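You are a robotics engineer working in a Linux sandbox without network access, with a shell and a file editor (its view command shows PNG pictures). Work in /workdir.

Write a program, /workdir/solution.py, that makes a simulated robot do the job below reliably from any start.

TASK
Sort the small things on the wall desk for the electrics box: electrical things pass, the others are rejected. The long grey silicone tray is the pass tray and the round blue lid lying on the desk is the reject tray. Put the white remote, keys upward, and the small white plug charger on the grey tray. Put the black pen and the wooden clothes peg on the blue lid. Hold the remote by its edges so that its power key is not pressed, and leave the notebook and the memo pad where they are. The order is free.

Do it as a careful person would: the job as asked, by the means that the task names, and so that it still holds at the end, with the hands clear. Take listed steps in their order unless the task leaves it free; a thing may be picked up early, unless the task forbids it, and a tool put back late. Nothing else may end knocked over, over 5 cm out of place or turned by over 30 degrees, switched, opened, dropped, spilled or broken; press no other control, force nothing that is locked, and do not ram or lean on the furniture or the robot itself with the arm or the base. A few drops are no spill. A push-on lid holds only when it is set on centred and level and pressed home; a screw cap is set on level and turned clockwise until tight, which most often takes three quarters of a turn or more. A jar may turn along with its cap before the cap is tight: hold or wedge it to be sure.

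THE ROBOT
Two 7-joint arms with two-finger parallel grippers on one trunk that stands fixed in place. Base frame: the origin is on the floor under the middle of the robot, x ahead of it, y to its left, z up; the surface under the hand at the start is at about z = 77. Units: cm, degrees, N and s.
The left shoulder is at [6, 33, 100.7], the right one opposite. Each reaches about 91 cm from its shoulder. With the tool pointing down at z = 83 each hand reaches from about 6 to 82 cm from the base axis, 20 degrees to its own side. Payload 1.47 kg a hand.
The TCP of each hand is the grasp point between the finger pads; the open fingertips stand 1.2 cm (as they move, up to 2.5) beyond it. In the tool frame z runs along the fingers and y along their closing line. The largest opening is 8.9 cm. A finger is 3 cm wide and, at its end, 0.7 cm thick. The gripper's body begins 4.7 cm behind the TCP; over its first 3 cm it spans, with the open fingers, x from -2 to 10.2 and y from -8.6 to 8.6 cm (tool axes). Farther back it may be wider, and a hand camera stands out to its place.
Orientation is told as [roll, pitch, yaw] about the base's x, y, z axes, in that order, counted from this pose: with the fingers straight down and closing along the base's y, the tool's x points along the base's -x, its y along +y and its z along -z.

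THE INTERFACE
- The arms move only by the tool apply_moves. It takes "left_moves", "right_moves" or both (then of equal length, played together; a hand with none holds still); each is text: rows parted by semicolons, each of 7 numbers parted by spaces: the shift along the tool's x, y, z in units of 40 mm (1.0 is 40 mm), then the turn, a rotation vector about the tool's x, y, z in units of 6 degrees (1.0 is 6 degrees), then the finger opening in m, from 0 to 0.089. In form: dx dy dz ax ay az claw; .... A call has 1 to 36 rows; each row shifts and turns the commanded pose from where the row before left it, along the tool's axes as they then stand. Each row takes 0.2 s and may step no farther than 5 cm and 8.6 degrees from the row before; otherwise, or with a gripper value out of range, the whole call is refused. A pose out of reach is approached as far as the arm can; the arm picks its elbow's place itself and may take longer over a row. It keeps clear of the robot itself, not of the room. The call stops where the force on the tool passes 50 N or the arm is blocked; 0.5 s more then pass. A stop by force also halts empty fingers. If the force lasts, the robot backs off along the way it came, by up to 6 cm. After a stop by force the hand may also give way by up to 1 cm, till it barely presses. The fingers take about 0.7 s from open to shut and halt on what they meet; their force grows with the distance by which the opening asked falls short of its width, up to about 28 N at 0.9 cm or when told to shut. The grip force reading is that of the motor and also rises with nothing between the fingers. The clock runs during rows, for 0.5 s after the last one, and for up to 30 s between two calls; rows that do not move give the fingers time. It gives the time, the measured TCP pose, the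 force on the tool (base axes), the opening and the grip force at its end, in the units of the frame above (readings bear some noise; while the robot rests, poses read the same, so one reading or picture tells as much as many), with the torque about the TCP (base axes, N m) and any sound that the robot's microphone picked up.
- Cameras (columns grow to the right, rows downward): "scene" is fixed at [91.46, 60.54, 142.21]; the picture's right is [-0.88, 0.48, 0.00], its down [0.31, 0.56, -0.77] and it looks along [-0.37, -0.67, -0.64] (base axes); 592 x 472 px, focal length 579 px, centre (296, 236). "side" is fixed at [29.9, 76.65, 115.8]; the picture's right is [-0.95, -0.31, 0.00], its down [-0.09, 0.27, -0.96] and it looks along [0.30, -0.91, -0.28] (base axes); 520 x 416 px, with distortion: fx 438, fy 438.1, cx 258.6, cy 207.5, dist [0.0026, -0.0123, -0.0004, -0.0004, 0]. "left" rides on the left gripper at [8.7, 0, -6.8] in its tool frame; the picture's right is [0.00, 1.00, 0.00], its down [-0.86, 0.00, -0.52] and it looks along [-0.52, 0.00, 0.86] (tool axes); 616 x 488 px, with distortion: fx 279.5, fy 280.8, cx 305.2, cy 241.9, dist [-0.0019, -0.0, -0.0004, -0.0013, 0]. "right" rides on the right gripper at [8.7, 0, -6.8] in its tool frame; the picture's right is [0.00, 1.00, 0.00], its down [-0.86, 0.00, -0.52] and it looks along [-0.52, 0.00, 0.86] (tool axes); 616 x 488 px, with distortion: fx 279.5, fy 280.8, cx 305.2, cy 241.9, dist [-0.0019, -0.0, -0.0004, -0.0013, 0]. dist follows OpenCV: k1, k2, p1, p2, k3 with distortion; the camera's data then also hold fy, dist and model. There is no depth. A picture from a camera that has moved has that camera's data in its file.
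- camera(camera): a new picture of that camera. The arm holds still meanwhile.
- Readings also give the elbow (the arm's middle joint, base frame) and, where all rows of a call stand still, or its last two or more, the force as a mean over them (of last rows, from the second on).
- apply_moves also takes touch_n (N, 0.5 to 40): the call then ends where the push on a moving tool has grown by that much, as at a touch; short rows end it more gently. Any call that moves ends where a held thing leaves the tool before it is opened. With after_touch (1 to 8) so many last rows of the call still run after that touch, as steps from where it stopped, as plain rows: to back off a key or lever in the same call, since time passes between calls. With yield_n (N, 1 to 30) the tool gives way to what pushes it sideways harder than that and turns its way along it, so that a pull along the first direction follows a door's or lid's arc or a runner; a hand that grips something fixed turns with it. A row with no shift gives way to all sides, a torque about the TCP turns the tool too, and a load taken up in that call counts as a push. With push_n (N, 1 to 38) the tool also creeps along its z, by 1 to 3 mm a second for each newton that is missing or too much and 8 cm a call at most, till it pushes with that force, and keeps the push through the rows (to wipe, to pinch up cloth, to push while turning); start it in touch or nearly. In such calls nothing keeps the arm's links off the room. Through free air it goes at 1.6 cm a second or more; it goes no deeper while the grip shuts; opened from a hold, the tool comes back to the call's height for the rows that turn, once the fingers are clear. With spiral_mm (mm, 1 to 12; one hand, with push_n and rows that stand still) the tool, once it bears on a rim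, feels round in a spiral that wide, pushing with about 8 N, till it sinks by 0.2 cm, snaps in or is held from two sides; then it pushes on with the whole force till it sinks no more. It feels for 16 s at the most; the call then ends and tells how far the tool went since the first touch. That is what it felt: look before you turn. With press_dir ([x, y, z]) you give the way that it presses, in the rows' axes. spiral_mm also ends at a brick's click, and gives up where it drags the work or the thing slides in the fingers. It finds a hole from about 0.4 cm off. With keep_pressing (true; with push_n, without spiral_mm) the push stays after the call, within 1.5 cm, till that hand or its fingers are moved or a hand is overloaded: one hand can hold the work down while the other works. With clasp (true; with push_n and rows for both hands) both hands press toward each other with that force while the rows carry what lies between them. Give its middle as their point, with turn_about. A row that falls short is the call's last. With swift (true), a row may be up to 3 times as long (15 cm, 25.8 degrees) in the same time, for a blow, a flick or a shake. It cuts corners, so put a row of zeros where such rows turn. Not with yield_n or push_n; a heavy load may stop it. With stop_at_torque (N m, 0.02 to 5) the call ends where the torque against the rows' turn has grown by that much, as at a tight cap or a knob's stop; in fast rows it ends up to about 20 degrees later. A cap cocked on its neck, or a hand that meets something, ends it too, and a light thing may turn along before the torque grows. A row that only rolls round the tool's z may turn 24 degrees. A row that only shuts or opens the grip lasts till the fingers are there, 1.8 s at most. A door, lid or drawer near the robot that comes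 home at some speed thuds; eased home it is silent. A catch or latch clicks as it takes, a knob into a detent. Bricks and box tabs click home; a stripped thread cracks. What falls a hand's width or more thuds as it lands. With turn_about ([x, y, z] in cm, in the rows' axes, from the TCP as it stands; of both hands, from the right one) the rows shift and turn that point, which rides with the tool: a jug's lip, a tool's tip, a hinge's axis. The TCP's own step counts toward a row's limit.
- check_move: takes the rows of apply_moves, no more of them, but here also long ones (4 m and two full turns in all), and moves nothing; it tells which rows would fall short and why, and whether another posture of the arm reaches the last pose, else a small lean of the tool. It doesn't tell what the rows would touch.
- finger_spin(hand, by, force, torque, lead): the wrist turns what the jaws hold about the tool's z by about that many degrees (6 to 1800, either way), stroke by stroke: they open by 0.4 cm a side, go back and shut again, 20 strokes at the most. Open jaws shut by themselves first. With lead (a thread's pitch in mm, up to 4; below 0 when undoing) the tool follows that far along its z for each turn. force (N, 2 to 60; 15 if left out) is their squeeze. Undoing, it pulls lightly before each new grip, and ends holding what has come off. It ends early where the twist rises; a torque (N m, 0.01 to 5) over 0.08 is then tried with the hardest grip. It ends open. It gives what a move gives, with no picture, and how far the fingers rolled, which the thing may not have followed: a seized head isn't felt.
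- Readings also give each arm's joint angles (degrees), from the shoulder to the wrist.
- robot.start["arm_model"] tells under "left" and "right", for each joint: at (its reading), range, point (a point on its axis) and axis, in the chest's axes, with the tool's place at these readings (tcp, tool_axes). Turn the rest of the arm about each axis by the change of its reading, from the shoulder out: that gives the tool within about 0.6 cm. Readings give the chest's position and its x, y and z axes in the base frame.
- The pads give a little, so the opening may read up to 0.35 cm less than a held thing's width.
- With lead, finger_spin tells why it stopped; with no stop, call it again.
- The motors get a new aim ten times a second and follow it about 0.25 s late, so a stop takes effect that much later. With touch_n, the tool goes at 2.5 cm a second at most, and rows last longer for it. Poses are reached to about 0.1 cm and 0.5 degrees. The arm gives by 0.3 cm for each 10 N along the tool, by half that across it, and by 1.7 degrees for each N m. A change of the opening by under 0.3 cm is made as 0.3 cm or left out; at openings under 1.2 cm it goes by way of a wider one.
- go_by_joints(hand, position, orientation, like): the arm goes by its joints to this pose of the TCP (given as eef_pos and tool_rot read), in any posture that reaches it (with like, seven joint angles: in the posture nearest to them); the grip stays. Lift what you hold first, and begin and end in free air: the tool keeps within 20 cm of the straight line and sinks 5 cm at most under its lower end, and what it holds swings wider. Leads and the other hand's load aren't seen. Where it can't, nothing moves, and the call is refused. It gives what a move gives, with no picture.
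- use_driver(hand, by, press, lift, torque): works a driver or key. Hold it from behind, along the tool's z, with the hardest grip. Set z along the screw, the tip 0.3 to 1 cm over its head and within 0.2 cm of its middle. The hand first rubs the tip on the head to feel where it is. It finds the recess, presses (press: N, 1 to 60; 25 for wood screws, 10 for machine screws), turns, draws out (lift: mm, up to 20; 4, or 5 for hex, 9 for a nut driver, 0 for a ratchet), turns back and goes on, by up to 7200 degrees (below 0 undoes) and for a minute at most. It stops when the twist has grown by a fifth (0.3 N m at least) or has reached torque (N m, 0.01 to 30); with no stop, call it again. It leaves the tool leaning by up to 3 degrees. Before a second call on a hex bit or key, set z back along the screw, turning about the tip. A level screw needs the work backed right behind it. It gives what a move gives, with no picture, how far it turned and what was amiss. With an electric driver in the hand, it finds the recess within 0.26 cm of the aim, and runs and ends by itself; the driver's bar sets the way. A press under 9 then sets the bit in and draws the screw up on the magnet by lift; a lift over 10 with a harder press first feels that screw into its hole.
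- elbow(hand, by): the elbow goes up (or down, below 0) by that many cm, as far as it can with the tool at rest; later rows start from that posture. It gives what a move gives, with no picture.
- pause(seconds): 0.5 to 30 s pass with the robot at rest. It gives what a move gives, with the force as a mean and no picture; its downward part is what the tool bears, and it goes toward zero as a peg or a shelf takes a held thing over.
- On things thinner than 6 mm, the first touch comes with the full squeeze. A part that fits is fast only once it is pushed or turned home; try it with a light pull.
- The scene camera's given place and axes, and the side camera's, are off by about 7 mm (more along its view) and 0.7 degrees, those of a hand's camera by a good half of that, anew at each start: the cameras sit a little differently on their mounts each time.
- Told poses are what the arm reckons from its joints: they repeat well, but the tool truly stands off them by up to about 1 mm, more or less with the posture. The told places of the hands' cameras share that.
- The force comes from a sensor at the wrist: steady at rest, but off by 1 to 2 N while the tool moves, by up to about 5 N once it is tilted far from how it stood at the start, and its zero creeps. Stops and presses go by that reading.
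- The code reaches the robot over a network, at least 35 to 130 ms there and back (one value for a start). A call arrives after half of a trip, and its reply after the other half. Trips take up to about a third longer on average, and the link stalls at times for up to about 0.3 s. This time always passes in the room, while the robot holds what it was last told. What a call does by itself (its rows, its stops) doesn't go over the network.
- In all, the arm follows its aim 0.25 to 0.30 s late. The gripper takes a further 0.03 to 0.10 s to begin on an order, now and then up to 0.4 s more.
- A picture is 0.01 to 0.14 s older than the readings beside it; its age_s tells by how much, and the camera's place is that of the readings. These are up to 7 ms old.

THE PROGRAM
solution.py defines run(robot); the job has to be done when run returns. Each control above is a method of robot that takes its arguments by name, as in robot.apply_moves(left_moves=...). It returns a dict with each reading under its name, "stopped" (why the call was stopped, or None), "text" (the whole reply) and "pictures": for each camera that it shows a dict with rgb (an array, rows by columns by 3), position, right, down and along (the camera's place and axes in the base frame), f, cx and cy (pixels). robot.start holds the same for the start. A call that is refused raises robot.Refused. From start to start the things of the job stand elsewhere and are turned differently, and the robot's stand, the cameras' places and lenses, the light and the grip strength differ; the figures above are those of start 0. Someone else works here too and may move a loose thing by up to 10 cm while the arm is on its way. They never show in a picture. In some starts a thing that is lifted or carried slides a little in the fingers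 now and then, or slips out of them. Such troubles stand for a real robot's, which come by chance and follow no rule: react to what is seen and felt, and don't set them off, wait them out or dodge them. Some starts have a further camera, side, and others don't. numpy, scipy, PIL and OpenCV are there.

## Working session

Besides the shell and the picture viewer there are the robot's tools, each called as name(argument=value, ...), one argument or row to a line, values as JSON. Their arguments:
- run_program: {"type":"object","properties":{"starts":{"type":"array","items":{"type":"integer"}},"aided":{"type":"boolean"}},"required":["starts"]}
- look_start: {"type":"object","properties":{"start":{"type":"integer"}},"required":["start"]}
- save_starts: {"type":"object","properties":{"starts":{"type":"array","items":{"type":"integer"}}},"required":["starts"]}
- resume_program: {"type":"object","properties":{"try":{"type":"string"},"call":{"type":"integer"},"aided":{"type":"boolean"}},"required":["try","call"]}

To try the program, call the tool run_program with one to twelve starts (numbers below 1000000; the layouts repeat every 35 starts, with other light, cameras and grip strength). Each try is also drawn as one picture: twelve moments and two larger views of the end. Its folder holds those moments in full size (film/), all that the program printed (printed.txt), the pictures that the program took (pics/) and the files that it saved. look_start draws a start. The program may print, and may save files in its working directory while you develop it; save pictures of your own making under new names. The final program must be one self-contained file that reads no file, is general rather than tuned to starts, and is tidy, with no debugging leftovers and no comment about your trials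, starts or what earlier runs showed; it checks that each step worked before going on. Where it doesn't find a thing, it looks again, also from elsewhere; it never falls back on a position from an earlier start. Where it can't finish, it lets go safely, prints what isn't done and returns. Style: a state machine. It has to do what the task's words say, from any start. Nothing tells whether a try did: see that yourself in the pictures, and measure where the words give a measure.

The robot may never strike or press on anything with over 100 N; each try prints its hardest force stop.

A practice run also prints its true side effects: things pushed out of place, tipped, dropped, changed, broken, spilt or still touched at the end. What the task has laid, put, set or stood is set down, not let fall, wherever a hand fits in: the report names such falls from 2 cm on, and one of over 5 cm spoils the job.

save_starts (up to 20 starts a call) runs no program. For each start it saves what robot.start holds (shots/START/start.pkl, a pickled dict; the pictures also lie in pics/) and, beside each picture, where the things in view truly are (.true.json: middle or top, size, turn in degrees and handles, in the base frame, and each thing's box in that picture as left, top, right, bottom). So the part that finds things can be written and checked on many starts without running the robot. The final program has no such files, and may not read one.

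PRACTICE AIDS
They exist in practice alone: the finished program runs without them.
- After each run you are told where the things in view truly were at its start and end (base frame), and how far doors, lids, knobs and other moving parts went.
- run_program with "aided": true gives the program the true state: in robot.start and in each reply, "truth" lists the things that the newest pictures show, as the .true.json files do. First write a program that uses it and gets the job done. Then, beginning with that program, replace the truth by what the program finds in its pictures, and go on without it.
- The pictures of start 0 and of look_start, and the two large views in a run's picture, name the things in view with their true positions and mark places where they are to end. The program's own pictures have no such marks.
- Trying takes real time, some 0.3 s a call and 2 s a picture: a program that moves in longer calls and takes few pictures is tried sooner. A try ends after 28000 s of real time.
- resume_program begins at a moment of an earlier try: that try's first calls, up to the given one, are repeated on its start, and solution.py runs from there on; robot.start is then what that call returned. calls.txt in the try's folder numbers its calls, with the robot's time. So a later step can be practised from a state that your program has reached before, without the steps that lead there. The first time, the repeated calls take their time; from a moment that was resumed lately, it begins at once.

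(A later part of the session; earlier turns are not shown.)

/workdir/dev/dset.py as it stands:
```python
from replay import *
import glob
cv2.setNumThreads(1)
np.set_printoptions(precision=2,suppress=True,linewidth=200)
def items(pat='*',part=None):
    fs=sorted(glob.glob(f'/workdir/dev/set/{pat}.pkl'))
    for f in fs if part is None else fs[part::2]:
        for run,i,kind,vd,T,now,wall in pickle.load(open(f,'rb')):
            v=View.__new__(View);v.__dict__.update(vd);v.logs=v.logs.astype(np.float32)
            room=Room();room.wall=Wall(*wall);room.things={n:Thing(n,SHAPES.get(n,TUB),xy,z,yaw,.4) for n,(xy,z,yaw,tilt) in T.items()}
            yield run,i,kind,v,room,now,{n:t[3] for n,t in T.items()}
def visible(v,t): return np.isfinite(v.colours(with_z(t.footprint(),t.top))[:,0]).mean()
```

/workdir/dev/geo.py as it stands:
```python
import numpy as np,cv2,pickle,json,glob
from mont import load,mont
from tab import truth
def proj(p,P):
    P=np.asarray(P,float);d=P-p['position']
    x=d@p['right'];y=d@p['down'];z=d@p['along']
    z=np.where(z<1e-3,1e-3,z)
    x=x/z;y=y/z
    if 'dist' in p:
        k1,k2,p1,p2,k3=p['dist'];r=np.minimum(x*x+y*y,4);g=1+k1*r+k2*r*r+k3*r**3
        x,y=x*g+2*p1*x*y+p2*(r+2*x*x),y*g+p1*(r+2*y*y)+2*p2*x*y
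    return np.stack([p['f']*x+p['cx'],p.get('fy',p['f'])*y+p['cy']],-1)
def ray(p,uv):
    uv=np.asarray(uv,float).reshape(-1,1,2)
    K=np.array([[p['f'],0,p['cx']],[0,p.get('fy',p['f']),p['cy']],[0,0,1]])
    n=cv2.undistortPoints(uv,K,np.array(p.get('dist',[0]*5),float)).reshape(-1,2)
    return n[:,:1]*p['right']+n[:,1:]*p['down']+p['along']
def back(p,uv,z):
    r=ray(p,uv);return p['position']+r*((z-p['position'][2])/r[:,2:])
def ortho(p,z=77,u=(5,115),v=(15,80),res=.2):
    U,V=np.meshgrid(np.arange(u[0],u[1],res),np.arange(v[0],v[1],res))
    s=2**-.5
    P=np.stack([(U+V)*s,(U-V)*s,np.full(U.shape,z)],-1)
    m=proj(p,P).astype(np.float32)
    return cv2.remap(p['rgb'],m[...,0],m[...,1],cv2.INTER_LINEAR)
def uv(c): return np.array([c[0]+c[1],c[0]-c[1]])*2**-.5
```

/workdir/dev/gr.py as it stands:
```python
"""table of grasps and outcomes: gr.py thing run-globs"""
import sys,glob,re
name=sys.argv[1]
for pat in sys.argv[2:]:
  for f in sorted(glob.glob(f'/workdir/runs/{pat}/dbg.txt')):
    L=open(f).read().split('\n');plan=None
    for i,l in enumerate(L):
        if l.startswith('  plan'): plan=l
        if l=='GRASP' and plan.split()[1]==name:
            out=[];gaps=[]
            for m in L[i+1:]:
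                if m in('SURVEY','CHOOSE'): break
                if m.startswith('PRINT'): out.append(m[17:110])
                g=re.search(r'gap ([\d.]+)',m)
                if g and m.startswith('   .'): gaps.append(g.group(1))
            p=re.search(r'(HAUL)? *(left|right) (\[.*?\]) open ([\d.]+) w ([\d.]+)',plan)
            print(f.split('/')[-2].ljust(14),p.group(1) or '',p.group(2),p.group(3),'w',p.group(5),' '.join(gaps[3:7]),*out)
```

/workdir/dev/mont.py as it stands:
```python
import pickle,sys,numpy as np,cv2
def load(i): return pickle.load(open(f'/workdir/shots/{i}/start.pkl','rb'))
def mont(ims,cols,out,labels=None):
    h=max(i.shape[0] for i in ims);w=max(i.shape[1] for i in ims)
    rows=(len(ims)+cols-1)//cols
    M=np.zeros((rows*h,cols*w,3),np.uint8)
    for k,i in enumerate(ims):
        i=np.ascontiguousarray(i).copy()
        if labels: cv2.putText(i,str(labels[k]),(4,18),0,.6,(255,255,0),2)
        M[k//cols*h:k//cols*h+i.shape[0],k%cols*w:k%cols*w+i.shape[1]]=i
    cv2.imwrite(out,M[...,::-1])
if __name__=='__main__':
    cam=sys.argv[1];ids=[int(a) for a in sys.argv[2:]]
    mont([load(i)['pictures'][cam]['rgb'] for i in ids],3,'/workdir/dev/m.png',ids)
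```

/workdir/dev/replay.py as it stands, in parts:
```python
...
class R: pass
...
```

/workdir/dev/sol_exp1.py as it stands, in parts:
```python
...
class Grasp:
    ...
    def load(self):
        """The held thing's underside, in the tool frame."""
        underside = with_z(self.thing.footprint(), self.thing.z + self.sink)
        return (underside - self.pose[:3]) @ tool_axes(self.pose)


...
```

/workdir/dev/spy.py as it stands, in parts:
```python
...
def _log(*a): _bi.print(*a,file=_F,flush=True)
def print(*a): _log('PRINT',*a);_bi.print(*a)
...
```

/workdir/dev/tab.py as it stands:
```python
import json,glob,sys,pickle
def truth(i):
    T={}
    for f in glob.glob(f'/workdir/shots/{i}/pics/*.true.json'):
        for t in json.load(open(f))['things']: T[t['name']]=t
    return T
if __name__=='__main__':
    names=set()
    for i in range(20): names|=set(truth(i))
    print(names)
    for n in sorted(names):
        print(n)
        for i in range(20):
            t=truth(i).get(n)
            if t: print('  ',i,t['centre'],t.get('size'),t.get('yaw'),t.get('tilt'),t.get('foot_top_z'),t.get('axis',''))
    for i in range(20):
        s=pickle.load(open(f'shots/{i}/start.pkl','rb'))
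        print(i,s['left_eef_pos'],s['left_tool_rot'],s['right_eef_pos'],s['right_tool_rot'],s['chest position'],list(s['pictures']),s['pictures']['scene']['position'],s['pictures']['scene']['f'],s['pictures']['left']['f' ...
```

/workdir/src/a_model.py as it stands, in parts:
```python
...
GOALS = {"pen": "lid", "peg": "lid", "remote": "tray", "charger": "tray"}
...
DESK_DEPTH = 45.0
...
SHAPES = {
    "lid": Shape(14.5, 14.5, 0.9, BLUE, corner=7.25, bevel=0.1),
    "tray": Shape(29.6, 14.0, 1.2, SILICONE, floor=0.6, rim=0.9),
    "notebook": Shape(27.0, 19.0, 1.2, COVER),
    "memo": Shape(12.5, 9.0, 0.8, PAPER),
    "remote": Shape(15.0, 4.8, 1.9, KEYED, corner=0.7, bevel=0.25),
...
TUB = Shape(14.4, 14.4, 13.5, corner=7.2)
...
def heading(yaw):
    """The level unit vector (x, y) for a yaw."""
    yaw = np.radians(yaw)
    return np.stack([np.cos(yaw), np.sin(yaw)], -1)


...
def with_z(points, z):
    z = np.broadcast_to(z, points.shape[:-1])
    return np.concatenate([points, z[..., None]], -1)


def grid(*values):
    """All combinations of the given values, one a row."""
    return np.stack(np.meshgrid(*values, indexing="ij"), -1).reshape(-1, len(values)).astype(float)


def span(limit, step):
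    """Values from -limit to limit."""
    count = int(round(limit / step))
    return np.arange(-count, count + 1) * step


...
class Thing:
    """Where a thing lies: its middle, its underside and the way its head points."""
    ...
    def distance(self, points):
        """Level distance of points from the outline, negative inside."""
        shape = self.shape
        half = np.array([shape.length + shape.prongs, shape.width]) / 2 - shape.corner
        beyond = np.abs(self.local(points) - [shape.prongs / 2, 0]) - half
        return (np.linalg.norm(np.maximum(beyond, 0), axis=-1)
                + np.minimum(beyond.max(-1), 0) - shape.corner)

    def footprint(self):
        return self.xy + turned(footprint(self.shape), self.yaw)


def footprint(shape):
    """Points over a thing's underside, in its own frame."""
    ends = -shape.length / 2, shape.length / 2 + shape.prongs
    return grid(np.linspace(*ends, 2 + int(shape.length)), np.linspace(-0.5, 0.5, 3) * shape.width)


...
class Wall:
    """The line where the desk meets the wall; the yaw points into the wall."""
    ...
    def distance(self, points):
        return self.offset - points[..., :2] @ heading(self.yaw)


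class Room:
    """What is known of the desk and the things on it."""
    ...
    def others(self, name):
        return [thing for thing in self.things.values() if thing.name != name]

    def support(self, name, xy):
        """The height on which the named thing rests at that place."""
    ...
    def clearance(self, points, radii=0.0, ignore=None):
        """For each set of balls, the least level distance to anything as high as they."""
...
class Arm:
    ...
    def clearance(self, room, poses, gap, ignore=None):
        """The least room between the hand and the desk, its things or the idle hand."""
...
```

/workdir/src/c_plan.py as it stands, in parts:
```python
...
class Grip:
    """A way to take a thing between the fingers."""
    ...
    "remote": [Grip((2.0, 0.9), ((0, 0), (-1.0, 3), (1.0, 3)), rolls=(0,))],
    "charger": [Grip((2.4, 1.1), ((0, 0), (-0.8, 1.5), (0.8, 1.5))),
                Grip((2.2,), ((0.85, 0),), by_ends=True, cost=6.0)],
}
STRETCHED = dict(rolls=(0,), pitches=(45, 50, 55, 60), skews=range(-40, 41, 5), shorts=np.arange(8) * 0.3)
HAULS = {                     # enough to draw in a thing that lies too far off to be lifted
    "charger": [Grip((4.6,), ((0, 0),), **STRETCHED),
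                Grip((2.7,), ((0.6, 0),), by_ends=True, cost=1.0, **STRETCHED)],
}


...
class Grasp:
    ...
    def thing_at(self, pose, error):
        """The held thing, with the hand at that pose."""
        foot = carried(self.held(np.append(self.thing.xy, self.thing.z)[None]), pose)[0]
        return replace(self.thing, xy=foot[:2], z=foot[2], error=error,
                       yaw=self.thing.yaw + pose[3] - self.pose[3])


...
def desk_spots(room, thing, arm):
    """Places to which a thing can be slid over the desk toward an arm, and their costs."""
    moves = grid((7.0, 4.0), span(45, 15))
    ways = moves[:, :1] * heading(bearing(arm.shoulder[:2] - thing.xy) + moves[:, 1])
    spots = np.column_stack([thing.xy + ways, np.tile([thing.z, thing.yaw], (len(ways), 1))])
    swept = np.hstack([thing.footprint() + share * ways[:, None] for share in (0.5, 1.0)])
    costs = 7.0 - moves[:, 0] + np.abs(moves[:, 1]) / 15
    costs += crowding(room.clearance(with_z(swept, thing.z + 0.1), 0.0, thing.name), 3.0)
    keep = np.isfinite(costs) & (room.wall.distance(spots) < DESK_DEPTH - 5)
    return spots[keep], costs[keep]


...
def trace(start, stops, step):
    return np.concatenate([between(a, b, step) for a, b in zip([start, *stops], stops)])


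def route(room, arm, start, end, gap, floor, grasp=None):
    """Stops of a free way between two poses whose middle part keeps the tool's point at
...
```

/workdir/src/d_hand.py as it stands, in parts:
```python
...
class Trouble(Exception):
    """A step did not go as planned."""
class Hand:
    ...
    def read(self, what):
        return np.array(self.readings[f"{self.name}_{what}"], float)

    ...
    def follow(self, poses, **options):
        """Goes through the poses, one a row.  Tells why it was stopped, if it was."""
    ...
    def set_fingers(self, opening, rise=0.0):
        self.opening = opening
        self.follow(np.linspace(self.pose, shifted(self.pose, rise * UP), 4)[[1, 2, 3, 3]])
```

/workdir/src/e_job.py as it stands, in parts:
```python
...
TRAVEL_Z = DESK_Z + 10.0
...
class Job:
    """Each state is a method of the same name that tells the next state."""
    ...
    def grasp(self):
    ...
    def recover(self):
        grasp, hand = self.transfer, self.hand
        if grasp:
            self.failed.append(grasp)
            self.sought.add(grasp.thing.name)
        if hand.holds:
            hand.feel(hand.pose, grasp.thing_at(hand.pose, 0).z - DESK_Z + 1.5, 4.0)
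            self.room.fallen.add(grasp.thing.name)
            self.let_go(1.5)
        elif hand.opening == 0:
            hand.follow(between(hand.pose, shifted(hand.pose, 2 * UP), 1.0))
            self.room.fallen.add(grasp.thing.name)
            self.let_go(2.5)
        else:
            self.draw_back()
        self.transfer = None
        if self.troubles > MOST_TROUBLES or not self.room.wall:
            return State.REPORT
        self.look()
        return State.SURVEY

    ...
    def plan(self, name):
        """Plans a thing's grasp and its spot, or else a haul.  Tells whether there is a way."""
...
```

```bash
cd /workdir && for t in peg pen remote; do echo $t; python dev/gr.py $t '008*' '009*' '01*' | cut -c1-170; done; grep -A12 "HAUL left" runs/011_start1[56]/dbg.txt | cut -c18-220 | tail -60; cat dev/tp2.py dev/tp.py
```

```text
peg
008_start0      right [77.8, -15.9, 79.3, 135.9, -20.0, 0.0] w 7.2 7.2 7.2 7.2 7.2
009_start1      right [69.2, -23.8, 79.9, 55.7, 15.0, 0.0] w 1.4 1.28 1.28 1.28 1.28
009_start2      right [64.0, -23.9, 79.7, 20.1, 5.0, 0.0] w 1.4 1.29 1.29 1.29 1.29
009_start3      right [63.2, -27.7, 80.1, 52.0, 0.0, -15.0] w 1.4 1.32 1.32 1.32 1.32
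009_start4      right [62.8, -30.2, 80.3, 18.3, 35.0, -10.0] w 1.4 1.29 1.29 1.29 1.29
009_start5      right [62.7, -27.5, 80.2, 40.5, 15.0, -10.0] w 1.4 1.32 1.32 1.32 1.32
009_start6      left [58.4, -15.1, 80.1, 114.6, -20.0, -5.0] w 1.4 1.32 1.32 1.32 1.32
009_start6      left [67.2, 7.8, 80.5, 39.4, 0.0, 0.0] w 1.4 1.28 1.28 1.28 1.28
010_start10     right [65.7, -28.6, 79.4, -23.8, 50.0, 0.0] w 7.2 7.2 7.2 7.2 7.2
010_start11     right [61.7, -12.0, 79.7, 97.7, 5.0, 0.0] w 1.4 1.29 1.29 1.29 1.29
010_start12     right [59.0, -27.7, 79.7, 41.3, 5.0, 0.0] w 1.4 1.28 1.28 1.28 1.28
010_start13     right [71.1, -27.8, 80.0, -81.9, 35.0, 0.0] w 1.4  GRASP: the peg is not where it was
010_start13     right [70.6, -26.2, 80.1, -81.5, 25.0, 5.0] w 1.4  GRASP: the peg is not where it was
010_start13     right [71.2, -27.7, 79.9, 98.2, -15.0, 0.0] w 1.4 1.28 1.28 1.28 1.28
010_start7      right [62.2, -20.2, 79.9, 29.9, 5.0, -5.0] w 1.4 1.31 1.31 1.31 1.31
010_start8      right [60.4, -30.6, 79.7, 106.7, -5.0, 0.0] w 1.4 1.27 1.27 1.27 1.27
010_start9      right [58.0, -23.0, 80.0, -83.5, 20.0, 0.0] w 1.4  GRASP: the peg is not where it was
010_start9      left [57.9, -23.2, 80.0, -83.5, 20.0, 0.0] w 1.4  GRASP: the peg is not where it was
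010_start9      right [57.9, -22.8, 79.8, 96.4, -10.0, 0.0] w 1.4 1.29 1.29 1.29 1.29
011_start13     right [71.1, -27.8, 80.0, -81.3, 35.0, 0.0] w 1.4 1.24 1.24 1.28 1.28
011_start14     right [66.7, -25.6, 80.2, -8.0, 35.0, -5.0] w 1.4 1.28 1.28 1.28 1.28
011_start15     right [76.2, -20.7, 80.1, -79.3, 25.0, 5.0] w 1.4 1.29 1.29 1.29 1.29
011_start16     right [69.1, -28.1, 80.0, -47.6, 30.0, 0.0] w 1.4 1.27 1.27 1.27 1.27
011_start17     left [68.1, -19.2, 80.1, -30.5, 45.0, -5.0] w 1.4 1.27 1.27 1.27 1.27
011_start9      right [58.0, -23.0, 80.0, -83.3, 20.0, 0.0] w 1.4 1.29 1.29 1.29 1.29
pen
008_start0      right [65.5, 10.7, 81.2, 34.0, 10.0, 5.0] w 1.0 0.96 0.96 0.96 0.96
009_start1      right [75.0, 8.5, 81.2, 35.4, 30.0, 0.0] w 1.0 0.96 0.96 0.96 0.96
009_start2      right [65.7, 10.8, 81.3, 34.1, 15.0, 5.0] w 1.0 1.0 0.96 0.96 0.96
009_start3      right [65.2, 10.8, 81.0, 33.8, 10.0, 0.0] w 1.0 0.97 0.97 0.97 0.97
009_start4      right [66.3, 10.3, 81.3, 33.5, 15.0, 5.0] w 1.0 0.97 0.97 0.97 0.97
009_start5      right [73.5, 13.8, 81.4, 35.4, 35.0, 5.0] w 1.0 1.01 1.01 0.97 0.97
009_start6      left [64.7, 26.3, 81.2, 33.9, 10.0, 5.0] w 1.0 1.01 1.01 1.01 1.01
010_start10     right [65.6, 10.6, 81.2, 33.8, 10.0, 5.0] w 1.0 0.95 0.95 0.95 0.95
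010_start11     left [63.6, 18.1, 81.3, 33.7, 15.0, 5.0] w 1.0 0.96 0.96 0.96 0.96
010_start12     right [68.8, 7.3, 81.1, 34.5, 15.0, 0.0] w 1.0 0.96 0.96 0.96 0.96
010_start13     right [73.9, 6.8, 81.4, 34.7, 25.0, 5.0] w 1.0 0.96 0.96 0.96 0.96
010_start7      right [66.8, 14.3, 81.1, 35.6, 20.0, 0.0] w 1.0 0.95 0.95 0.95 0.95
010_start8      right [65.5, 10.9, 81.2, 33.4, 10.0, 5.0] w 1.0 1.01 1.01 1.01 1.01
010_start9      left [66.3, 17.2, 81.3, 33.3, 15.0, 5.0] w 1.0 0.97 0.97 0.97 0.97 CARRY: the left hand fell short of its aim
010_start9      right [70.4, -1.0, 80.7, -14.0, 10.0, 0.0] w 1.0 0.97 0.97 0.97 0.97
011_start13     right [73.8, 6.7, 81.4, 34.7, 25.0, 5.0] w 1.0 0.96 0.96 0.96 0.96
011_start14     right [70.2, 6.0, 81.3, 33.4, 15.0, 5.0] w 1.0 1.01 1.01 1.01 1.01
011_start15     right [76.6, 9.9, 81.2, 35.0, 35.0, 0.0] w 1.0 0.95 0.95 0.95 0.95
011_start16     right [73.2, 6.3, 81.3, 34.2, 20.0, 5.0] w 1.0 0.97 0.97 0.97 0.97
011_start17     right [66.0, 13.3, 81.3, 32.8, 15.0, 5.0] w 1.0 0.96 0.96 0.96 0.96
011_start9      left [66.4, 17.1, 81.3, 34.4, 15.0, 5.0] w 1.0 0.97 0.97 0.97 0.97
remote
008_start0      left [57.8, 11.2, 80.6, 45.5, 0.0, 0.0] w 4.8 4.8 4.8 4.8 4.8
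009_start1      left [67.2, 8.9, 80.6, 45.5, 0.0, 0.0] w 4.8  GRASP: the remote is not where it was
009_start1      left [72.6, 10.5, 80.7, 45.6, 5.0, 0.0] w 4.8 4.8 4.8 4.8 4.8
009_start2      left [57.9, 11.2, 80.6, 45.5, 0.0, 0.0] w 4.8 4.81 4.81 4.81 4.81
009_start3      left [57.4, 11.2, 80.6, 46.2, 0.0, 0.0] w 4.8 4.8 4.8 4.8 4.8
009_start4      left [58.1, 10.9, 80.6, 45.3, 0.0, 0.0] w 4.8 4.81 4.81 1.73 1.73 CARRY: the left hand was stopped in row 6 (left hand): the held thing left the tool
009_start4      left [56.9, 8.0, 80.9, 35.6, -15.0, 0.0] w 4.8 4.81 4.81 4.81 4.81
009_start5      left [65.6, 14.5, 80.6, 44.8, 0.0, 0.0] w 4.8 4.81 4.81 4.81 4.81
009_start6      left [56.8, 26.8, 80.6, 45.7, 0.0, 0.0] w 4.8 4.83 4.83 4.83 4.83
010_start10     left [57.7, 11.2, 80.6, 45.3, 0.0, 0.0] w 4.8 4.8 4.8 4.8 4.8
010_start11     right [55.4, 18.5, 80.7, 45.4, 5.0, 0.0] w 4.8 4.81 4.81 4.81 4.81
010_start12     left [61.0, 7.9, 80.6, 45.4, 0.0, 0.0] w 4.8 4.8 4.8 4.8 4.8
010_start13     left [65.8, 7.6, 80.6, 45.0, 0.0, 0.0] w 4.8 4.8 4.8 4.8 4.8
010_start7      left [58.7, 14.6, 80.6, 44.9, 0.0, 0.0] w 4.8 4.81 4.81 4.81 4.81
010_start8      left [57.4, 11.4, 80.6, 45.2, 0.0, 0.0] w 4.8  GRASP: the remote is not where it was
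010_start8      left [62.8, 15.7, 80.6, 44.6, 0.0, 0.0] w 4.8 4.81 4.81 4.81 4.81
010_start9      left [58.3, 17.7, 80.6, 45.3, 0.0, 0.0] w 4.8 4.81 4.81 4.81 4.81
011_start13     left [65.8, 7.6, 80.6, 45.1, 0.0, 0.0] w 4.8 4.8 4.8 4.8 4.8
011_start14     left [62.2, 6.6, 80.6, 45.5, 0.0, 0.0] w 4.8 4.81 4.81 4.81 4.81
011_start15     left [68.8, 10.7, 80.6, 45.3, 0.0, 0.0] w 4.8 4.79 4.79 4.79 4.79
011_start16     left [65.0, 6.9, 80.6, 44.9, 0.0, 0.0] w 4.8 4.81 4.81 4.81 4.81
011_start17     left [58.0, 14.0, 80.6, 45.9, 0.0, 0.0] w 4.8 4.8 4.8 4.8 4.8
011_start9      left [58.2, 17.7, 80.6, 45.3, 0.0, 0.0] w 4.8 4.81 4.81 4.81 4.81
dbg.txt:  plan charger HAUL left [91.6, 33.8, 79.7, 28.5, 55.0, 0.0] open 8.2 w 3.6 foot 77.0 cost 10.8 spot [85.2, 34.0, 77.0, 48.5] cpu 0.2
dbg.txt-CHOOSE
dbg.txt:  plan charger HAUL left [91.6, 33.8, 79.7, 28.5, 55.0, 0.0] open 8.2 w 3.6 foot 77.0 cost 10.8 spot [85.2, 34.0, 77.0, 48.5] cpu 0.2
dbg.txt-APPROACH
dbg.txt-   . 61 144.1 left 15 [87.26, 31.43, 83.12] [0.1, 55.3, -151.5] F [-0.1, 0.1, -0.1] gap 8.13 q [38, 77, -55, 70, 29, 10, 37] e [32, 19, 104] 
dbg.txt-  look 62 left charger(-0.1 0.2 2) tub(0.4 0.4 0) | sought | cpu 0.3
dbg.txt:  plan charger HAUL left [91.6, 33.8, 79.6, 32.8, 60.0, 0.0] open 8.2 w 3.6 foot 77.0 cost 10.6 spot [85.2, 34.0, 77.0, 52.8] cpu 0.2
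dbg.txt-GRASP
dbg.txt-   . 63 146.3 left 5 [87.25, 31.02, 82.64] [-0.7, 59.8, -147.6] F [0.1, 0.0, 0.1] gap 8.13 q [41, 84, -64, 68, 30, 13, 49] e [31, 17, 101] 
dbg.txt-  look 64 left charger(-0.2 0.1 2) tub(0.3 0.3 0) | sought | cpu 0.2
dbg.txt-   . 65 153.3 left 32 [91.7, 33.77, 79.1] [0.4, 60.4, -147.1] F [-0.2, 0.0, 1.3] gap 8.13 q [25, 95, -68, 41, 26, 20, 58] e [34, 25, 96] STOP stopped in row 31 (left hand): the force on the tool 
dbg.txt-   . 66 154.2 left 1 [91.55, 33.72, 79.7] [0.6, 59.7, -146.5] F [0.5, -0.1, -0.4] gap 8.13 q [25, 93, -67, 42, 26, 20, 56] e [34, 25, 97] 
dbg.txt-   . 67 156.0 left 4 [91.58, 33.72, 79.66] [0.6, 59.7, -146.5] F [0.1, -0.2, 0.0] gap 4.29 q [25, 94, -67, 42, 26, 21, 56] e [34, 25, 97] 
dbg.txt-HAUL
dbg.txt-   . 68 159.0 left 12 [84.54, 33.64, 79.79] [0.5, 59.7, -146.6] F [0.3, -0.1, -0.4] gap 4.29 q [43, 83, -60, 78, 30, 4, 46] e [31, 16, 102] 
dbg.txt-   . 69 160.8 left 4 [84.54, 33.63, 79.91] [0.5, 59.7, -146.6] F [0.2, -0.2, -0.1] gap 8.17 q [43, 82, -60, 78, 30, 4, 46] e [31, 16, 102] 
dbg.txt-   . 70 162.4 left 5 [80.24, 30.89, 82.87] [0.5, 59.7, -146.5] F [0.1, 0.1, -0.4] gap 8.17 q [53, 75, -60, 93, 31, 1, 44] e [27, 12, 106] 
dbg.txt-  look 71 left charger(-0.1 0.1 1) | sought | cpu 0.4
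dbg.txt-SURVEY

dbg.txt:  plan charger HAUL left [92.5, 20.6, 79.4, 12.4, 60.0, 0.0] open 8.9 w 6.2 foot 77.0 cost 14.4 spot [86.2, 21.2, 77.0, 122.4] cpu 0.2
dbg.txt-CHOOSE
dbg.txt:  plan charger HAUL left [92.5, 20.6, 79.4, 12.4, 60.0, 0.0] open 8.9 w 6.2 foot 77.0 cost 14.4 spot [86.2, 21.2, 77.0, 122.4] cpu 0.2
dbg.txt-APPROACH
dbg.txt-   . 55 129.4 left 9 [87.36, 19.35, 82.48] [-0.1, 60.0, -167.8] F [-0.1, -1.0, -0.2] gap 8.88 q [38, 73, -47, 71, -2, -4, 55] e [31, 18, 106] 
dbg.txt-  look 56 left charger(-0.0 -0.2 -0) | sought | cpu 0.3
dbg.txt:  plan charger HAUL left [92.6, 19.6, 79.4, 4.8, 60.0, 0.0] open 8.9 w 6.2 foot 77.0 cost 21.8 spot [87.2, 20.2, 77.0, 119.8] cpu 0.2
dbg.txt-GRASP
dbg.txt-   . 57 131.4 left 4 [87.42, 19.18, 82.39] [-0.3, 60.0, -175.6] F [-0.1, -1.1, -0.6] gap 8.88 q [32, 70, -38, 72, -8, -11, 49] e [32, 20, 107] 
dbg.txt-  look 58 left charger(-0.1 -0.2 -0) tub(0.4 -0.0 0) | sought | cpu 0.2
dbg.txt-   . 59 138.4 left 32 [92.63, 19.59, 78.92] [-0.2, 60.0, -175.4] F [-0.6, -0.7, 1.0] gap 8.88 q [18, 89, -32, 34, -8, 4, 45] e [35, 27, 97] STOP stopped in row 30 (left hand): the force on the to
dbg.txt-   . 60 139.4 left 1 [92.44, 19.54, 79.47] [0.6, 59.8, -174.7] F [0.3, -0.4, -0.3] gap 8.88 q [19, 86, -31, 38, -8, 2, 45] e [35, 26, 98] 
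dbg.txt-   . 61 141.3 left 4 [92.45, 19.52, 79.5] [0.7, 59.8, -174.7] F [0.0, -0.6, -0.1] gap 6.56 q [19, 86, -31, 38, -8, 2, 45] e [35, 26, 98] 
dbg.txt-HAUL
dbg.txt-   . 62 144.3 left 12 [85.6, 20.67, 79.63] [0.7, 59.8, -174.6] F [0.1, -0.7, -0.7] gap 6.56 q [34, 71, -40, 78, -6, -17, 49] e [32, 20, 106] 
dbg.txt-   . 63 146.0 left 4 [85.6, 20.67, 79.62] [0.7, 59.8, -174.6] F [-0.2, -0.8, 0.0] gap 8.88 q [34, 71, -40, 78, -6, -17, 49] e [32, 20, 106] 
dbg.txt-   . 64 147.7 left 5 [80.36, 20.18, 82.66] [0.7, 59.8, -174.6] F [0.2, -1.0, -0.2] gap 8.88 q [43, 62, -43, 97, -4, -23, 47] e [29, 17, 111] 
dbg.txt-  look 65 left charger(-0.0 -0.2 0) | sought | cpu 0.4
dbg.txt-SURVEY
# planner coverage for far chargers
from dset import *
from collections import Counter
L=pickle.load(open('/workdir/runs/010_start13/log.pkl','rb'));r=R();r.start=L[0][2];r.Refused=KeyError
J=Job(r);room=[x for x in items('010_start13')][-1][4];J.room=room;J.sought=set();del room.things['tub']
sh=J.hands['left'].arm.shoulder
for d in (84,86,87,88,89,89.5,90,90.5,91,91.5,92):
    out=[]
    for yaw in range(0,180,15):
        room.things['charger']=Thing('charger',SHAPES['charger'],sh[:2]+d*heading(-3),77.,yaw-3,.3)
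        ok=J.plan('charger');g=J.transfer
        out.append('   -   ' if not ok else ('H%3d/%3.1f'%(wrap(g.pose[3]-yaw+3,90),np.linalg.norm(g.held(np.append(g.thing.xy,78.2)[None])[0][[0,2]]-[0,2.])) if J.hauling else '  ok%2d '%g.pose[4]))
    print(d,' '.join(out))
import sys,time;sys.path.insert(0,'/workdir/dev')
from geo import load,truth,uv
exec(open('/workdir/src/a_model.py').read()+open('/workdir/src/c_plan.py').read())
NAMES={'air conditioner remote':('remote',90),'silicone iron rest':('tray',90),'pen':('pen',-90),'blue tub lid':('lid',0),'clothes peg':('peg',0),'plug charger':('charger',0),'notebook':('notebook',90),'memo pad':('memo',90),'wet wipes tub':('tub',0)}
def tthing(t):
    n,dy=NAMES[t['name']];xy=np.array(t['centre'][:2]);yaw=t['yaw']+dy
    if n=='charger': xy=xy-.85*heading(yaw)
    if n=='peg': xy=xy+.38*heading(yaw+90)
    return Thing(n,xy,t['foot_top_z'][0],yaw)
WV={5:70.8,12:70.8,14:70.8,16:75.8}
def troom(i):
    T=truth(i);r=Room()
    for t in T.values():
        if t['name'] in NAMES: th=tthing(t);r.things[th.name]=th
    r.wall=Wall(-45,uv(T['right desk drawer']['centre'])[1]+28.4 if 'right desk drawer' in T else WV[i])
    return r
if __name__=='__main__':
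  for i in range(20):
    r=troom(i);s=load(i);arms=[Arm(h,s) for h in HANDS]
    for n in GOALS:
        t0=time.time();th=r.things[n]
        c=[g for a in arms for g in grasps(r,a,th)]
        g,sp,cost=best_transfer(r,c,*free_spots(r,n,*tray_spots(r,n),r.things[GOALS[n]]))
        if g is None: print(i,n,'NONE',len(c),min([g.cost for g in c],default=None));continue
        p=g.moved_to(sp)
        print(i,n,g.arm.name,'turn',g.grip.turn,'open',g.opening,g.pose.round(1),'sink %.2f cost %.1f/%.1f slack %.1f %.1f'%(g.sink,g.cost,cost,g.arm.slack(g.pose),g.arm.slack(p)),'yaw->',p[3].round(),'wall %.1f'%r.wall.distance(th.xy),'t %.1f'%(time.time()-t0))
        r.things[n]=Thing(n,sp[:2],sp[2],sp[3])
```

```bash
cd /workdir && python - <<'E'
import re
p='src/c_plan.py';s=open(p).read()
s=s.replace('''    "charger": [Grip((2.4, 1.1), ((0, 0), (-0.8, 1.5), (0.8, 1.5))),
                Grip((2.2,), ((0.85, 0),), by_ends=True, cost=6.0)],
}
STRETCHED = dict(rolls=(0,), pitches=(45, 50, 55, 60), skews=range(-40, 41, 5), shorts=np.arange(8) * 0.3)
HAULS = {                     # enough to draw in a thing that lies too far off to be lifted
    "charger": [Grip((4.6,), ((0, 0),), **STRETCHED),
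                Grip((2.7,), ((0.6, 0),), by_ends=True, cost=1.0, **STRETCHED)],
}
''','''    "charger": [Grip((2.4, 1.1), ((0, 0), (-0.8, 1.5), (0.8, 1.5)))],
}
STRETCHED = dict(rolls=(0,), pitches=(30, 40, 45, 50, 55, 60), skews=range(-40, 41, 5),
                 shorts=np.arange(8) * 0.3)
HAULS = {                     # enough to slide a thing that can't be lifted where it lies
    "charger": [Grip((4.6,), ((0, 0),), **STRETCHED),
                Grip((2.7,), ((0.6, 0),), by_ends=True, **STRETCHED)],
}
''')
s=s.replace('''    moves = grid((7.0, 4.0), span(45, 15))
''','''    moves = grid((9.0, 6.5, 4.0), span(75, 15))
''').replace("costs = 7.0 - moves[:, 0] + np.abs(moves[:, 1]) / 15","costs = 9.0 - moves[:, 0] * np.cos(np.radians(moves[:, 1]))")
open(p,'w').write(s)
E
cat dev/geo.py | head -30; cat dev/dset.py; cat dev/moves.py; python dev/moves.py; ls shots
```

```text
import numpy as np,cv2,pickle,json,glob
from mont import load,mont
from tab import truth
def proj(p,P):
    P=np.asarray(P,float);d=P-p['position']
    x=d@p['right'];y=d@p['down'];z=d@p['along']
    z=np.where(z<1e-3,1e-3,z)
    x=x/z;y=y/z
    if 'dist' in p:
        k1,k2,p1,p2,k3=p['dist'];r=np.minimum(x*x+y*y,4);g=1+k1*r+k2*r*r+k3*r**3
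        x,y=x*g+2*p1*x*y+p2*(r+2*x*x),y*g+p1*(r+2*y*y)+2*p2*x*y
    return np.stack([p['f']*x+p['cx'],p.get('fy',p['f'])*y+p['cy']],-1)
def ray(p,uv):
    uv=np.asarray(uv,float).reshape(-1,1,2)
    K=np.array([[p['f'],0,p['cx']],[0,p.get('fy',p['f']),p['cy']],[0,0,1]])
    n=cv2.undistortPoints(uv,K,np.array(p.get('dist',[0]*5),float)).reshape(-1,2)
    return n[:,:1]*p['right']+n[:,1:]*p['down']+p['along']
def back(p,uv,z):
    r=ray(p,uv);return p['position']+r*((z-p['position'][2])/r[:,2:])
def ortho(p,z=77,u=(5,115),v=(15,80),res=.2):
    U,V=np.meshgrid(np.arange(u[0],u[1],res),np.arange(v[0],v[1],res))
    s=2**-.5
    P=np.stack([(U+V)*s,(U-V)*s,np.full(U.shape,z)],-1)
    m=proj(p,P).astype(np.float32)
    return cv2.remap(p['rgb'],m[...,0],m[...,1],cv2.INTER_LINEAR)
def uv(c): return np.array([c[0]+c[1],c[0]-c[1]])*2**-.5
from replay import *
import glob
cv2.setNumThreads(1)
np.set_printoptions(precision=2,suppress=True,linewidth=200)
def items(pat='*',part=None):
    fs=sorted(glob.glob(f'/workdir/dev/set/{pat}.pkl'))
    for f in fs if part is None else fs[part::2]:
        for run,i,kind,vd,T,now,wall in pickle.load(open(f,'rb')):
            v=View.__new__(View);v.__dict__.update(vd);v.logs=v.logs.astype(np.float32)
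            room=Room();room.wall=Wall(*wall);room.things={n:Thing(n,SHAPES.get(n,TUB),xy,z,yaw,.4) for n,(xy,z,yaw,tilt) in T.items()}
            yield run,i,kind,v,room,now,{n:t[3] for n,t in T.items()}
def visible(v,t): return np.isfinite(v.colours(with_z(t.footprint(),t.top))[:,0]).mean()
import sys,glob,pickle,numpy as np
for d in sorted(glob.glob('/workdir/runs/'+(sys.argv[1] if len(sys.argv)>1 else '*'))):
    try: L=pickle.load(open(d+'/log.pkl','rb'))
    except Exception: continue
    last={};touched=set();held=False;sh=np.array(L[0][2]['chest position'])+np.array([6,33,0]);tcp=None
    for i,(n,k,r) in enumerate(L):
        if 'left_grip_force' in r:
            for h in('left','right'):
                if r[h+'_grip_force']>5 and last: touched.add(min((n for n in last if n in('pen','clothes peg','plug charger','air conditioner remote')),key=lambda n:np.linalg.norm(last[n][0]-r[h+'_eef_pos'])))
        for t in r.get('truth',[]) or []:
            nm=t['name'];c=np.array(t['centre'])
            if nm in('power key','peg jaw') or 'drawer' in nm: continue
            t.setdefault('yaw',0)
            if nm in last and np.linalg.norm(c-last[nm][0])>2 and nm not in touched:
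                print(d[-12:],i,nm,last[nm][0],'->',c,'yaw',last[nm][1],t['yaw'],'horiz from left shoulder %.1f -> %.1f'%(np.linalg.norm((last[nm][0]-sh)[:2]),np.linalg.norm((c-sh)[:2])))
            last[nm]=[c,t['yaw'],False]
        if held:
            for nm in last: last[nm][2]=True
        held=False
s/005_start6 47 plug charger [91.1 37.6 78.2] -> [99.3 42.2 78.2] yaw 125.0 123.0 horiz from left shoulder 85.2 -> 93.8
s/007_start1 7 air conditioner remote [67.   8.8 79.1] -> [69.  11.1 79.1] yaw -45.0 -45.0 horiz from left shoulder 65.6 -> 66.7
/007_start11 47 plug charger [85.7 44.9 78.2] -> [92.2 44.8 78.2] yaw 2.0 -8.0 horiz from left shoulder 80.6 -> 87.0
s/007_start2 36 air conditioner remote [57.6 11.  79.1] -> [61.4 14.8 79.1] yaw -45.0 -45.0 horiz from left shoulder 56.1 -> 58.3
s/007_start8 47 plug charger [86.5 27.6 78.2] -> [91.7 25.4 78.2] yaw -88.0 -83.0 horiz from left shoulder 80.7 -> 86.0
s/007_start9 8 air conditioner remote [58.1 17.6 79.1] -> [60.5 19.5 79.1] yaw -45.0 -45.0 horiz from left shoulder 54.3 -> 56.1
s/008_start0 56 plug charger [83.9 18.8 78.2] -> [85.2 12.7 78.2] yaw 126.0 131.0 horiz from left shoulder 79.2 -> 81.8
s/009_start1 42 air conditioner remote [67.   8.8 79.1] -> [72.5 10.5 79.1] yaw -45.0 -45.0 horiz from left shoulder 65.6 -> 70.2
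s/009_start6 38 air conditioner remote [56.6 26.6 79.1] -> [60.7 29.5 79.1] yaw -45.0 -45.0 horiz from left shoulder 51.0 -> 54.8
/010_start13 67 plug charger [89.9 27.1 78.2] -> [95.3 32.2 78.2] yaw 44.0 31.0 horiz from left shoulder 84.1 -> 89.3
s/010_start7 53 plug charger [85.4 28.  78.2] -> [79.6 30.5 78.2] yaw -36.0 -34.0 horiz from left shoulder 79.6 -> 73.6
s/010_start8 42 air conditioner remote [57.3 11.3 79.1] -> [62.6 15.6 79.1] yaw -45.0 -45.0 horiz from left shoulder 55.7 -> 59.2
/011_start15 59 plug charger [87.7 37.6 78.2] -> [92.9 34.8 78.2] yaw 53.0 51.0 horiz from left shoulder 81.8 -> 86.9
/011_start16 53 plug charger [87.5 26.1 78.2] -> [92.5 20.8 78.2] yaw 114.0 120.0 horiz from left shoulder 81.8 -> 87.4
/011_start17 57 plug charger [85.8 23.8 78.2] -> [90.3 27.4 78.2] yaw 142.0 126.0 horiz from left shoulder 80.3 -> 84.5
0
1
10
11
12
13
14
15
16
17
18
19
2
3
4
5
6
7
8
9
```

```bash
cd /workdir && sed -n 1,25p dev/replay.py && cat > dev/sim.py <<'E'
"""planner-only simulation: random moves of one thing on the 20 known layouts. sim.py thing n part"""
from dset import *
from geo import load,truth,uv
from collections import Counter
import time
NAMES={'air conditioner remote':('remote',90),'silicone iron rest':('tray',90),'pen':('pen',-90),'blue tub lid':('lid',0),'clothes peg':('peg',0),'plug charger':('charger',0),'notebook':('notebook',90),'memo pad':('memo',90),'wet wipes tub':('tub',0)}
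def tthing(t):
    n,dy=NAMES[t['name']];xy=np.array(t['centre'][:2]);yaw=t['yaw']+dy
    if n=='charger': xy=xy-.85*heading(yaw)
    if n=='peg': xy=xy+.38*heading(yaw+90)
    return Thing(n,SHAPES.get(n,TUB),xy,t['foot_top_z'][0],yaw,.3)
WV={5:70.8,12:70.8,14:70.8,16:75.8}
def troom(i):
    T=truth(i);r=Room()
    for t in T.values():
        if t['name'] in NAMES: th=tthing(t);r.things[th.name]=th
    r.wall=Wall(-45,uv(T['right desk drawer']['centre'])[1]+28.4 if 'right desk drawer' in T else WV[i])
    return r
def job(i):
    r=R();r.start=load(i);r.Refused=KeyError;J=Job(r);J.room=troom(i);J.sought=set();return J
def put(J):
    n=J.transfer.thing.name;t=J.room.things[n];J.room.things[n]=replace(t,xy=J.spot[:2],z=J.spot[2],yaw=J.spot[3])
if __name__=='__main__':
  name=sys.argv[1];N=int(sys.argv[2]);part=int(sys.argv[3]);res=Counter()
  for i in range(part,20,2):
    J=job(i);rng=np.random.default_rng(i);room=J.room
    for n in GOALS:
        if n==name: break
        assert J.plan(n);put(J)
    t0=room.things[name];sh=J.hands['left'].arm.shoulder
    for k in range(N):
        while 1:
            t=t0 if k==0 else replace(t0,xy=t0.xy+rng.uniform(3,10)*heading(rng.uniform(0,360)),yaw=t0.yaw+rng.uniform(-20,20))
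            if name!='charger' and k: t=replace(t,z=float(room.support(name,t.xy)))
            fp=t.footprint()
            if k==0 or (room.clearance(with_z(fp,t.z+.2),0,name)>.5 and np.ptp(room.support(name,fp))<.1 and room.wall.distance(fp).max()<DESK_DEPTH): break
        room.things[name]=t;seq=[];r0=np.linalg.norm(t.xy-sh[:2])
        for _ in range(5):
            if not J.plan(name): seq.append('NONE');break
            g=J.transfer
            if not J.hauling: seq.append('ok');break
            seq.append('H');put(J)
        res[' '.join(seq)]+=1
        if seq[-1]!='ok' or len(seq)>2:
            t=room.things[name];print(i,k,seq,'r0 %.1f r %.1f'%(r0,np.linalg.norm(t.xy-sh[:2])),t.xy.round(1),round(t.yaw),'wall %.1f'%room.wall.distance(t.xy),{o.name:round(o.distance(t.footprint()).min(),1) for o in room.others(name) if o.distance(t.footprint()).min()<6},flush=True)
  print(res)
E
cd dev && (python sim.py charger 25 0 > /tmp/s0 2>&1 & python sim.py charger 25 1 > /tmp/s1 2>&1; wait; cat /tmp/s0 /tmp/s1)
```

```text
"""Replays a logged run through the current sources (no robot); hooks print fits.
usage: replay.py run [call ...]"""
import sys,pickle,numpy as np
src=''.join(open(f'/workdir/src/{n}.py').read() for n in('a_model','b_vision','c_plan','d_hand','e_job'))
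exec(src)
NAMES={'air conditioner remote':('remote',90),'silicone iron rest':('tray',90),'pen':('pen',-90),'blue tub lid':('lid',0),'clothes peg':('peg',0),'plug charger':('charger',0),'notebook':('notebook',90),'memo pad':('memo',90),'wet wipes tub':('tub',0)}
def tthing(t):
    n,dy=NAMES[t['name']];xy=np.array(t['centre'][:2]);yaw=t['yaw']+dy
    if n=='charger': xy=xy-.85*heading(yaw)
    if n=='peg' and t['tilt']<45: xy=xy+.38*heading(yaw+90)
    if n=='pen': xy=xy-.4*heading(yaw)
    return Thing(n,SHAPES.get(n,TUB),xy,t['foot_top_z'][0],yaw,t['tilt'])
class R: pass
def looks(run):
    """yields index,hand,view,truth(all known so far),listed,held,reply"""
    L=pickle.load(open(f'/workdir/runs/{run}/log.pkl','rb'));r=R();r.start=L[0][2]
    H={h:Hand(r,h) for h in HANDS};T={}
    for i,(n,k,rep) in enumerate(L):
        if 'left_eef_pos' in rep:
            for h in H.values(): h.readings=rep
        if n in('start','camera'):
            now={NAMES[t['name']][0]:tthing(t) for t in rep.get('truth',[]) if t['name'] in NAMES};T.update(now)
            for c in (HANDS if n=='start' else [c for c in [k['camera']] if c in HANDS]):
                yield i,H[c],H[c].view(rep),dict(T),now,float(H[c].read('grip_force'))>5,rep
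def show(f,t=None):
4 3 ['NONE'] r0 90.7 r 90.7 [96.7 32.5] 122 wall 25.3 {}
4 4 ['NONE'] r0 93.1 r 93.1 [98.3 20.9] 106 wall 15.9 {}
4 6 ['NONE'] r0 92.7 r 92.7 [98.2 23.7] 124 wall 18.0 {}
4 18 ['H', 'H', 'ok'] r0 90.1 r 72.1 [77.7 25.1] 108 wall 33.5 {}
4 20 ['NONE'] r0 92.6 r 92.6 [98.1 23.9] 104 wall 18.2 {}
4 21 ['NONE'] r0 93.5 r 93.5 [99. 23.] 123 wall 17.0 {}
4 24 ['H', 'H', 'ok'] r0 87.7 r 70.1 [76.1 31.6] 90 wall 39.2 {}
6 2 ['NONE'] r0 91.3 r 91.3 [97.2 36.5] 130 wall 12.7 {}
6 6 ['NONE'] r0 93.9 r 93.9 [99.7 39.4] 113 wall 13.0 {}
6 10 ['NONE'] r0 92.0 r 92.0 [97.4 43.9] 123 wall 17.8 {}
6 16 ['NONE'] r0 94.5 r 94.5 [100.2  40.3] 115 wall 13.3 {}
8 1 ['H', 'H', 'ok'] r0 85.9 r 67.9 [73.8 29.1] -95 wall 39.1 {'notebook': np.float64(5.9)}
8 2 ['H', 'H', 'ok'] r0 87.0 r 69.0 [74.4 24.5] -92 wall 35.3 {'notebook': np.float64(3.6)}
8 15 ['H', 'H', 'ok'] r0 87.8 r 70.1 [76.1 32.4] -93 wall 39.8 {}
14 3 ['H', 'H', 'ok'] r0 88.5 r 74.7 [78.7 15.9] 92 wall 26.4 {'notebook': np.float64(2.0)}
14 7 ['NONE'] r0 93.2 r 93.2 [96.2  9.6] 95 wall 9.5 {}
14 8 ['H', 'H', 'ok'] r0 89.3 r 71.7 [76.7 21.4] 90 wall 31.7 {'notebook': np.float64(3.9)}
14 10 ['NONE'] r0 94.5 r 94.5 [96.   4.2] 103 wall 5.9 {}
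14 15 ['NONE'] r0 93.9 r 93.9 [96.5  7.9] 123 wall 8.2 {}
14 16 ['NONE'] r0 91.4 r 91.4 [94.4  9.8] 98 wall 11.0 {}
14 18 ['NONE'] r0 90.8 r 90.8 [92.9  6.7] 102 wall 9.8 {}
16 3 ['H', 'H', 'ok'] r0 88.7 r 71.0 [76.3 23.4] 96 wall 38.3 {'notebook': np.float64(2.8)}
Counter({'ok': 157, 'H ok': 71, 'NONE': 14, 'H H ok': 8})
13 1 ['H', 'H', 'ok'] r0 89.9 r 72.3 [77.7 24.3] 56 wall 38.0 {'notebook': np.float64(4.1)}
13 3 ['NONE'] r0 90.8 r 90.8 [96.6 26.6] 60 wall 26.2 {}
13 8 ['NONE'] r0 92.0 r 92.0 [97.7 25.4] 46 wall 24.6 {}
13 9 ['NONE'] r0 91.7 r 91.7 [97.4 26.1] 25 wall 25.3 {}
13 10 ['NONE'] r0 90.7 r 90.7 [96.3 25. ] 29 wall 25.3 {}
13 17 ['H', 'H', 'ok'] r0 90.0 r 72.0 [77.6 25.4] 62 wall 38.8 {'notebook': np.float64(4.9)}
Counter({'ok': 210, 'H ok': 34, 'NONE': 4, 'H H ok': 2})
```

```bash
cd /workdir && cat > dev/drops.py <<'E'

# dev only: lets each thing fall once in mid-carry, to exercise the recovery
class _DropJob(_Job):
    def __init__(s,robot):
        super().__init__(robot);s.rng=np.random.default_rng(int(robot.start['pictures']['left']['rgb'].sum()));s.dropped=set()
    def travel(s,pose,opening,floor=TRAVEL_Z):
        h=s.hand
        if h.holds and s.transfer.thing.name not in s.dropped:
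            g=s.transfer;s.dropped.add(g.thing.name)
            stops=route(s.room,h.arm,h.pose,pose,h.gap,floor,g)
            poses=trace(h.pose,stops,1.5);k=int(s.rng.integers(1,len(poses)+1))
            h.follow(poses[:k]);h.opening=min(h.gap+1.6,8.9);h.follow(poses[[k-1]*2]);h.opening=0.;h.follow(poses[[k-1]*4])
            _log('PRINT forced drop',g.thing.name,k,len(poses),g.thing_at(h.pose,0).xy.round(1))
            raise Trouble('forced drop')
        super().travel(pose,opening,floor)
_Job=_DropJob
E
cat > build.sh <<'E'
#!/bin/sh
cd /workdir/src
S="a_model.py b_vision.py c_plan.py d_hand.py e_job.py"
if [ "$1" = final ]; then cat $S > ../solution.py
elif [ "$1" = drops ]; then cat $S ../dev/spy.py ../dev/drops.py > ../solution.py
else cat $S ../dev/spy.py > ../solution.py; fi
cd /tmp && python -c "
import runpy;runpy.run_path('/workdir/solution.py')" && echo built
E
python - <<'E'
p='/workdir/src/e_job.py';s=open(p).read()
s=s.replace('''            self.sought.add(grasp.thing.name)
        if hand.holds:
''','''            self.sought.add(grasp.thing.name)
        if hand.holds:
            hand.set_fingers(0.0)
        if hand.holds:
''')
open(p,'w').write(s)
E
./build.sh drops
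```

```text
built
```

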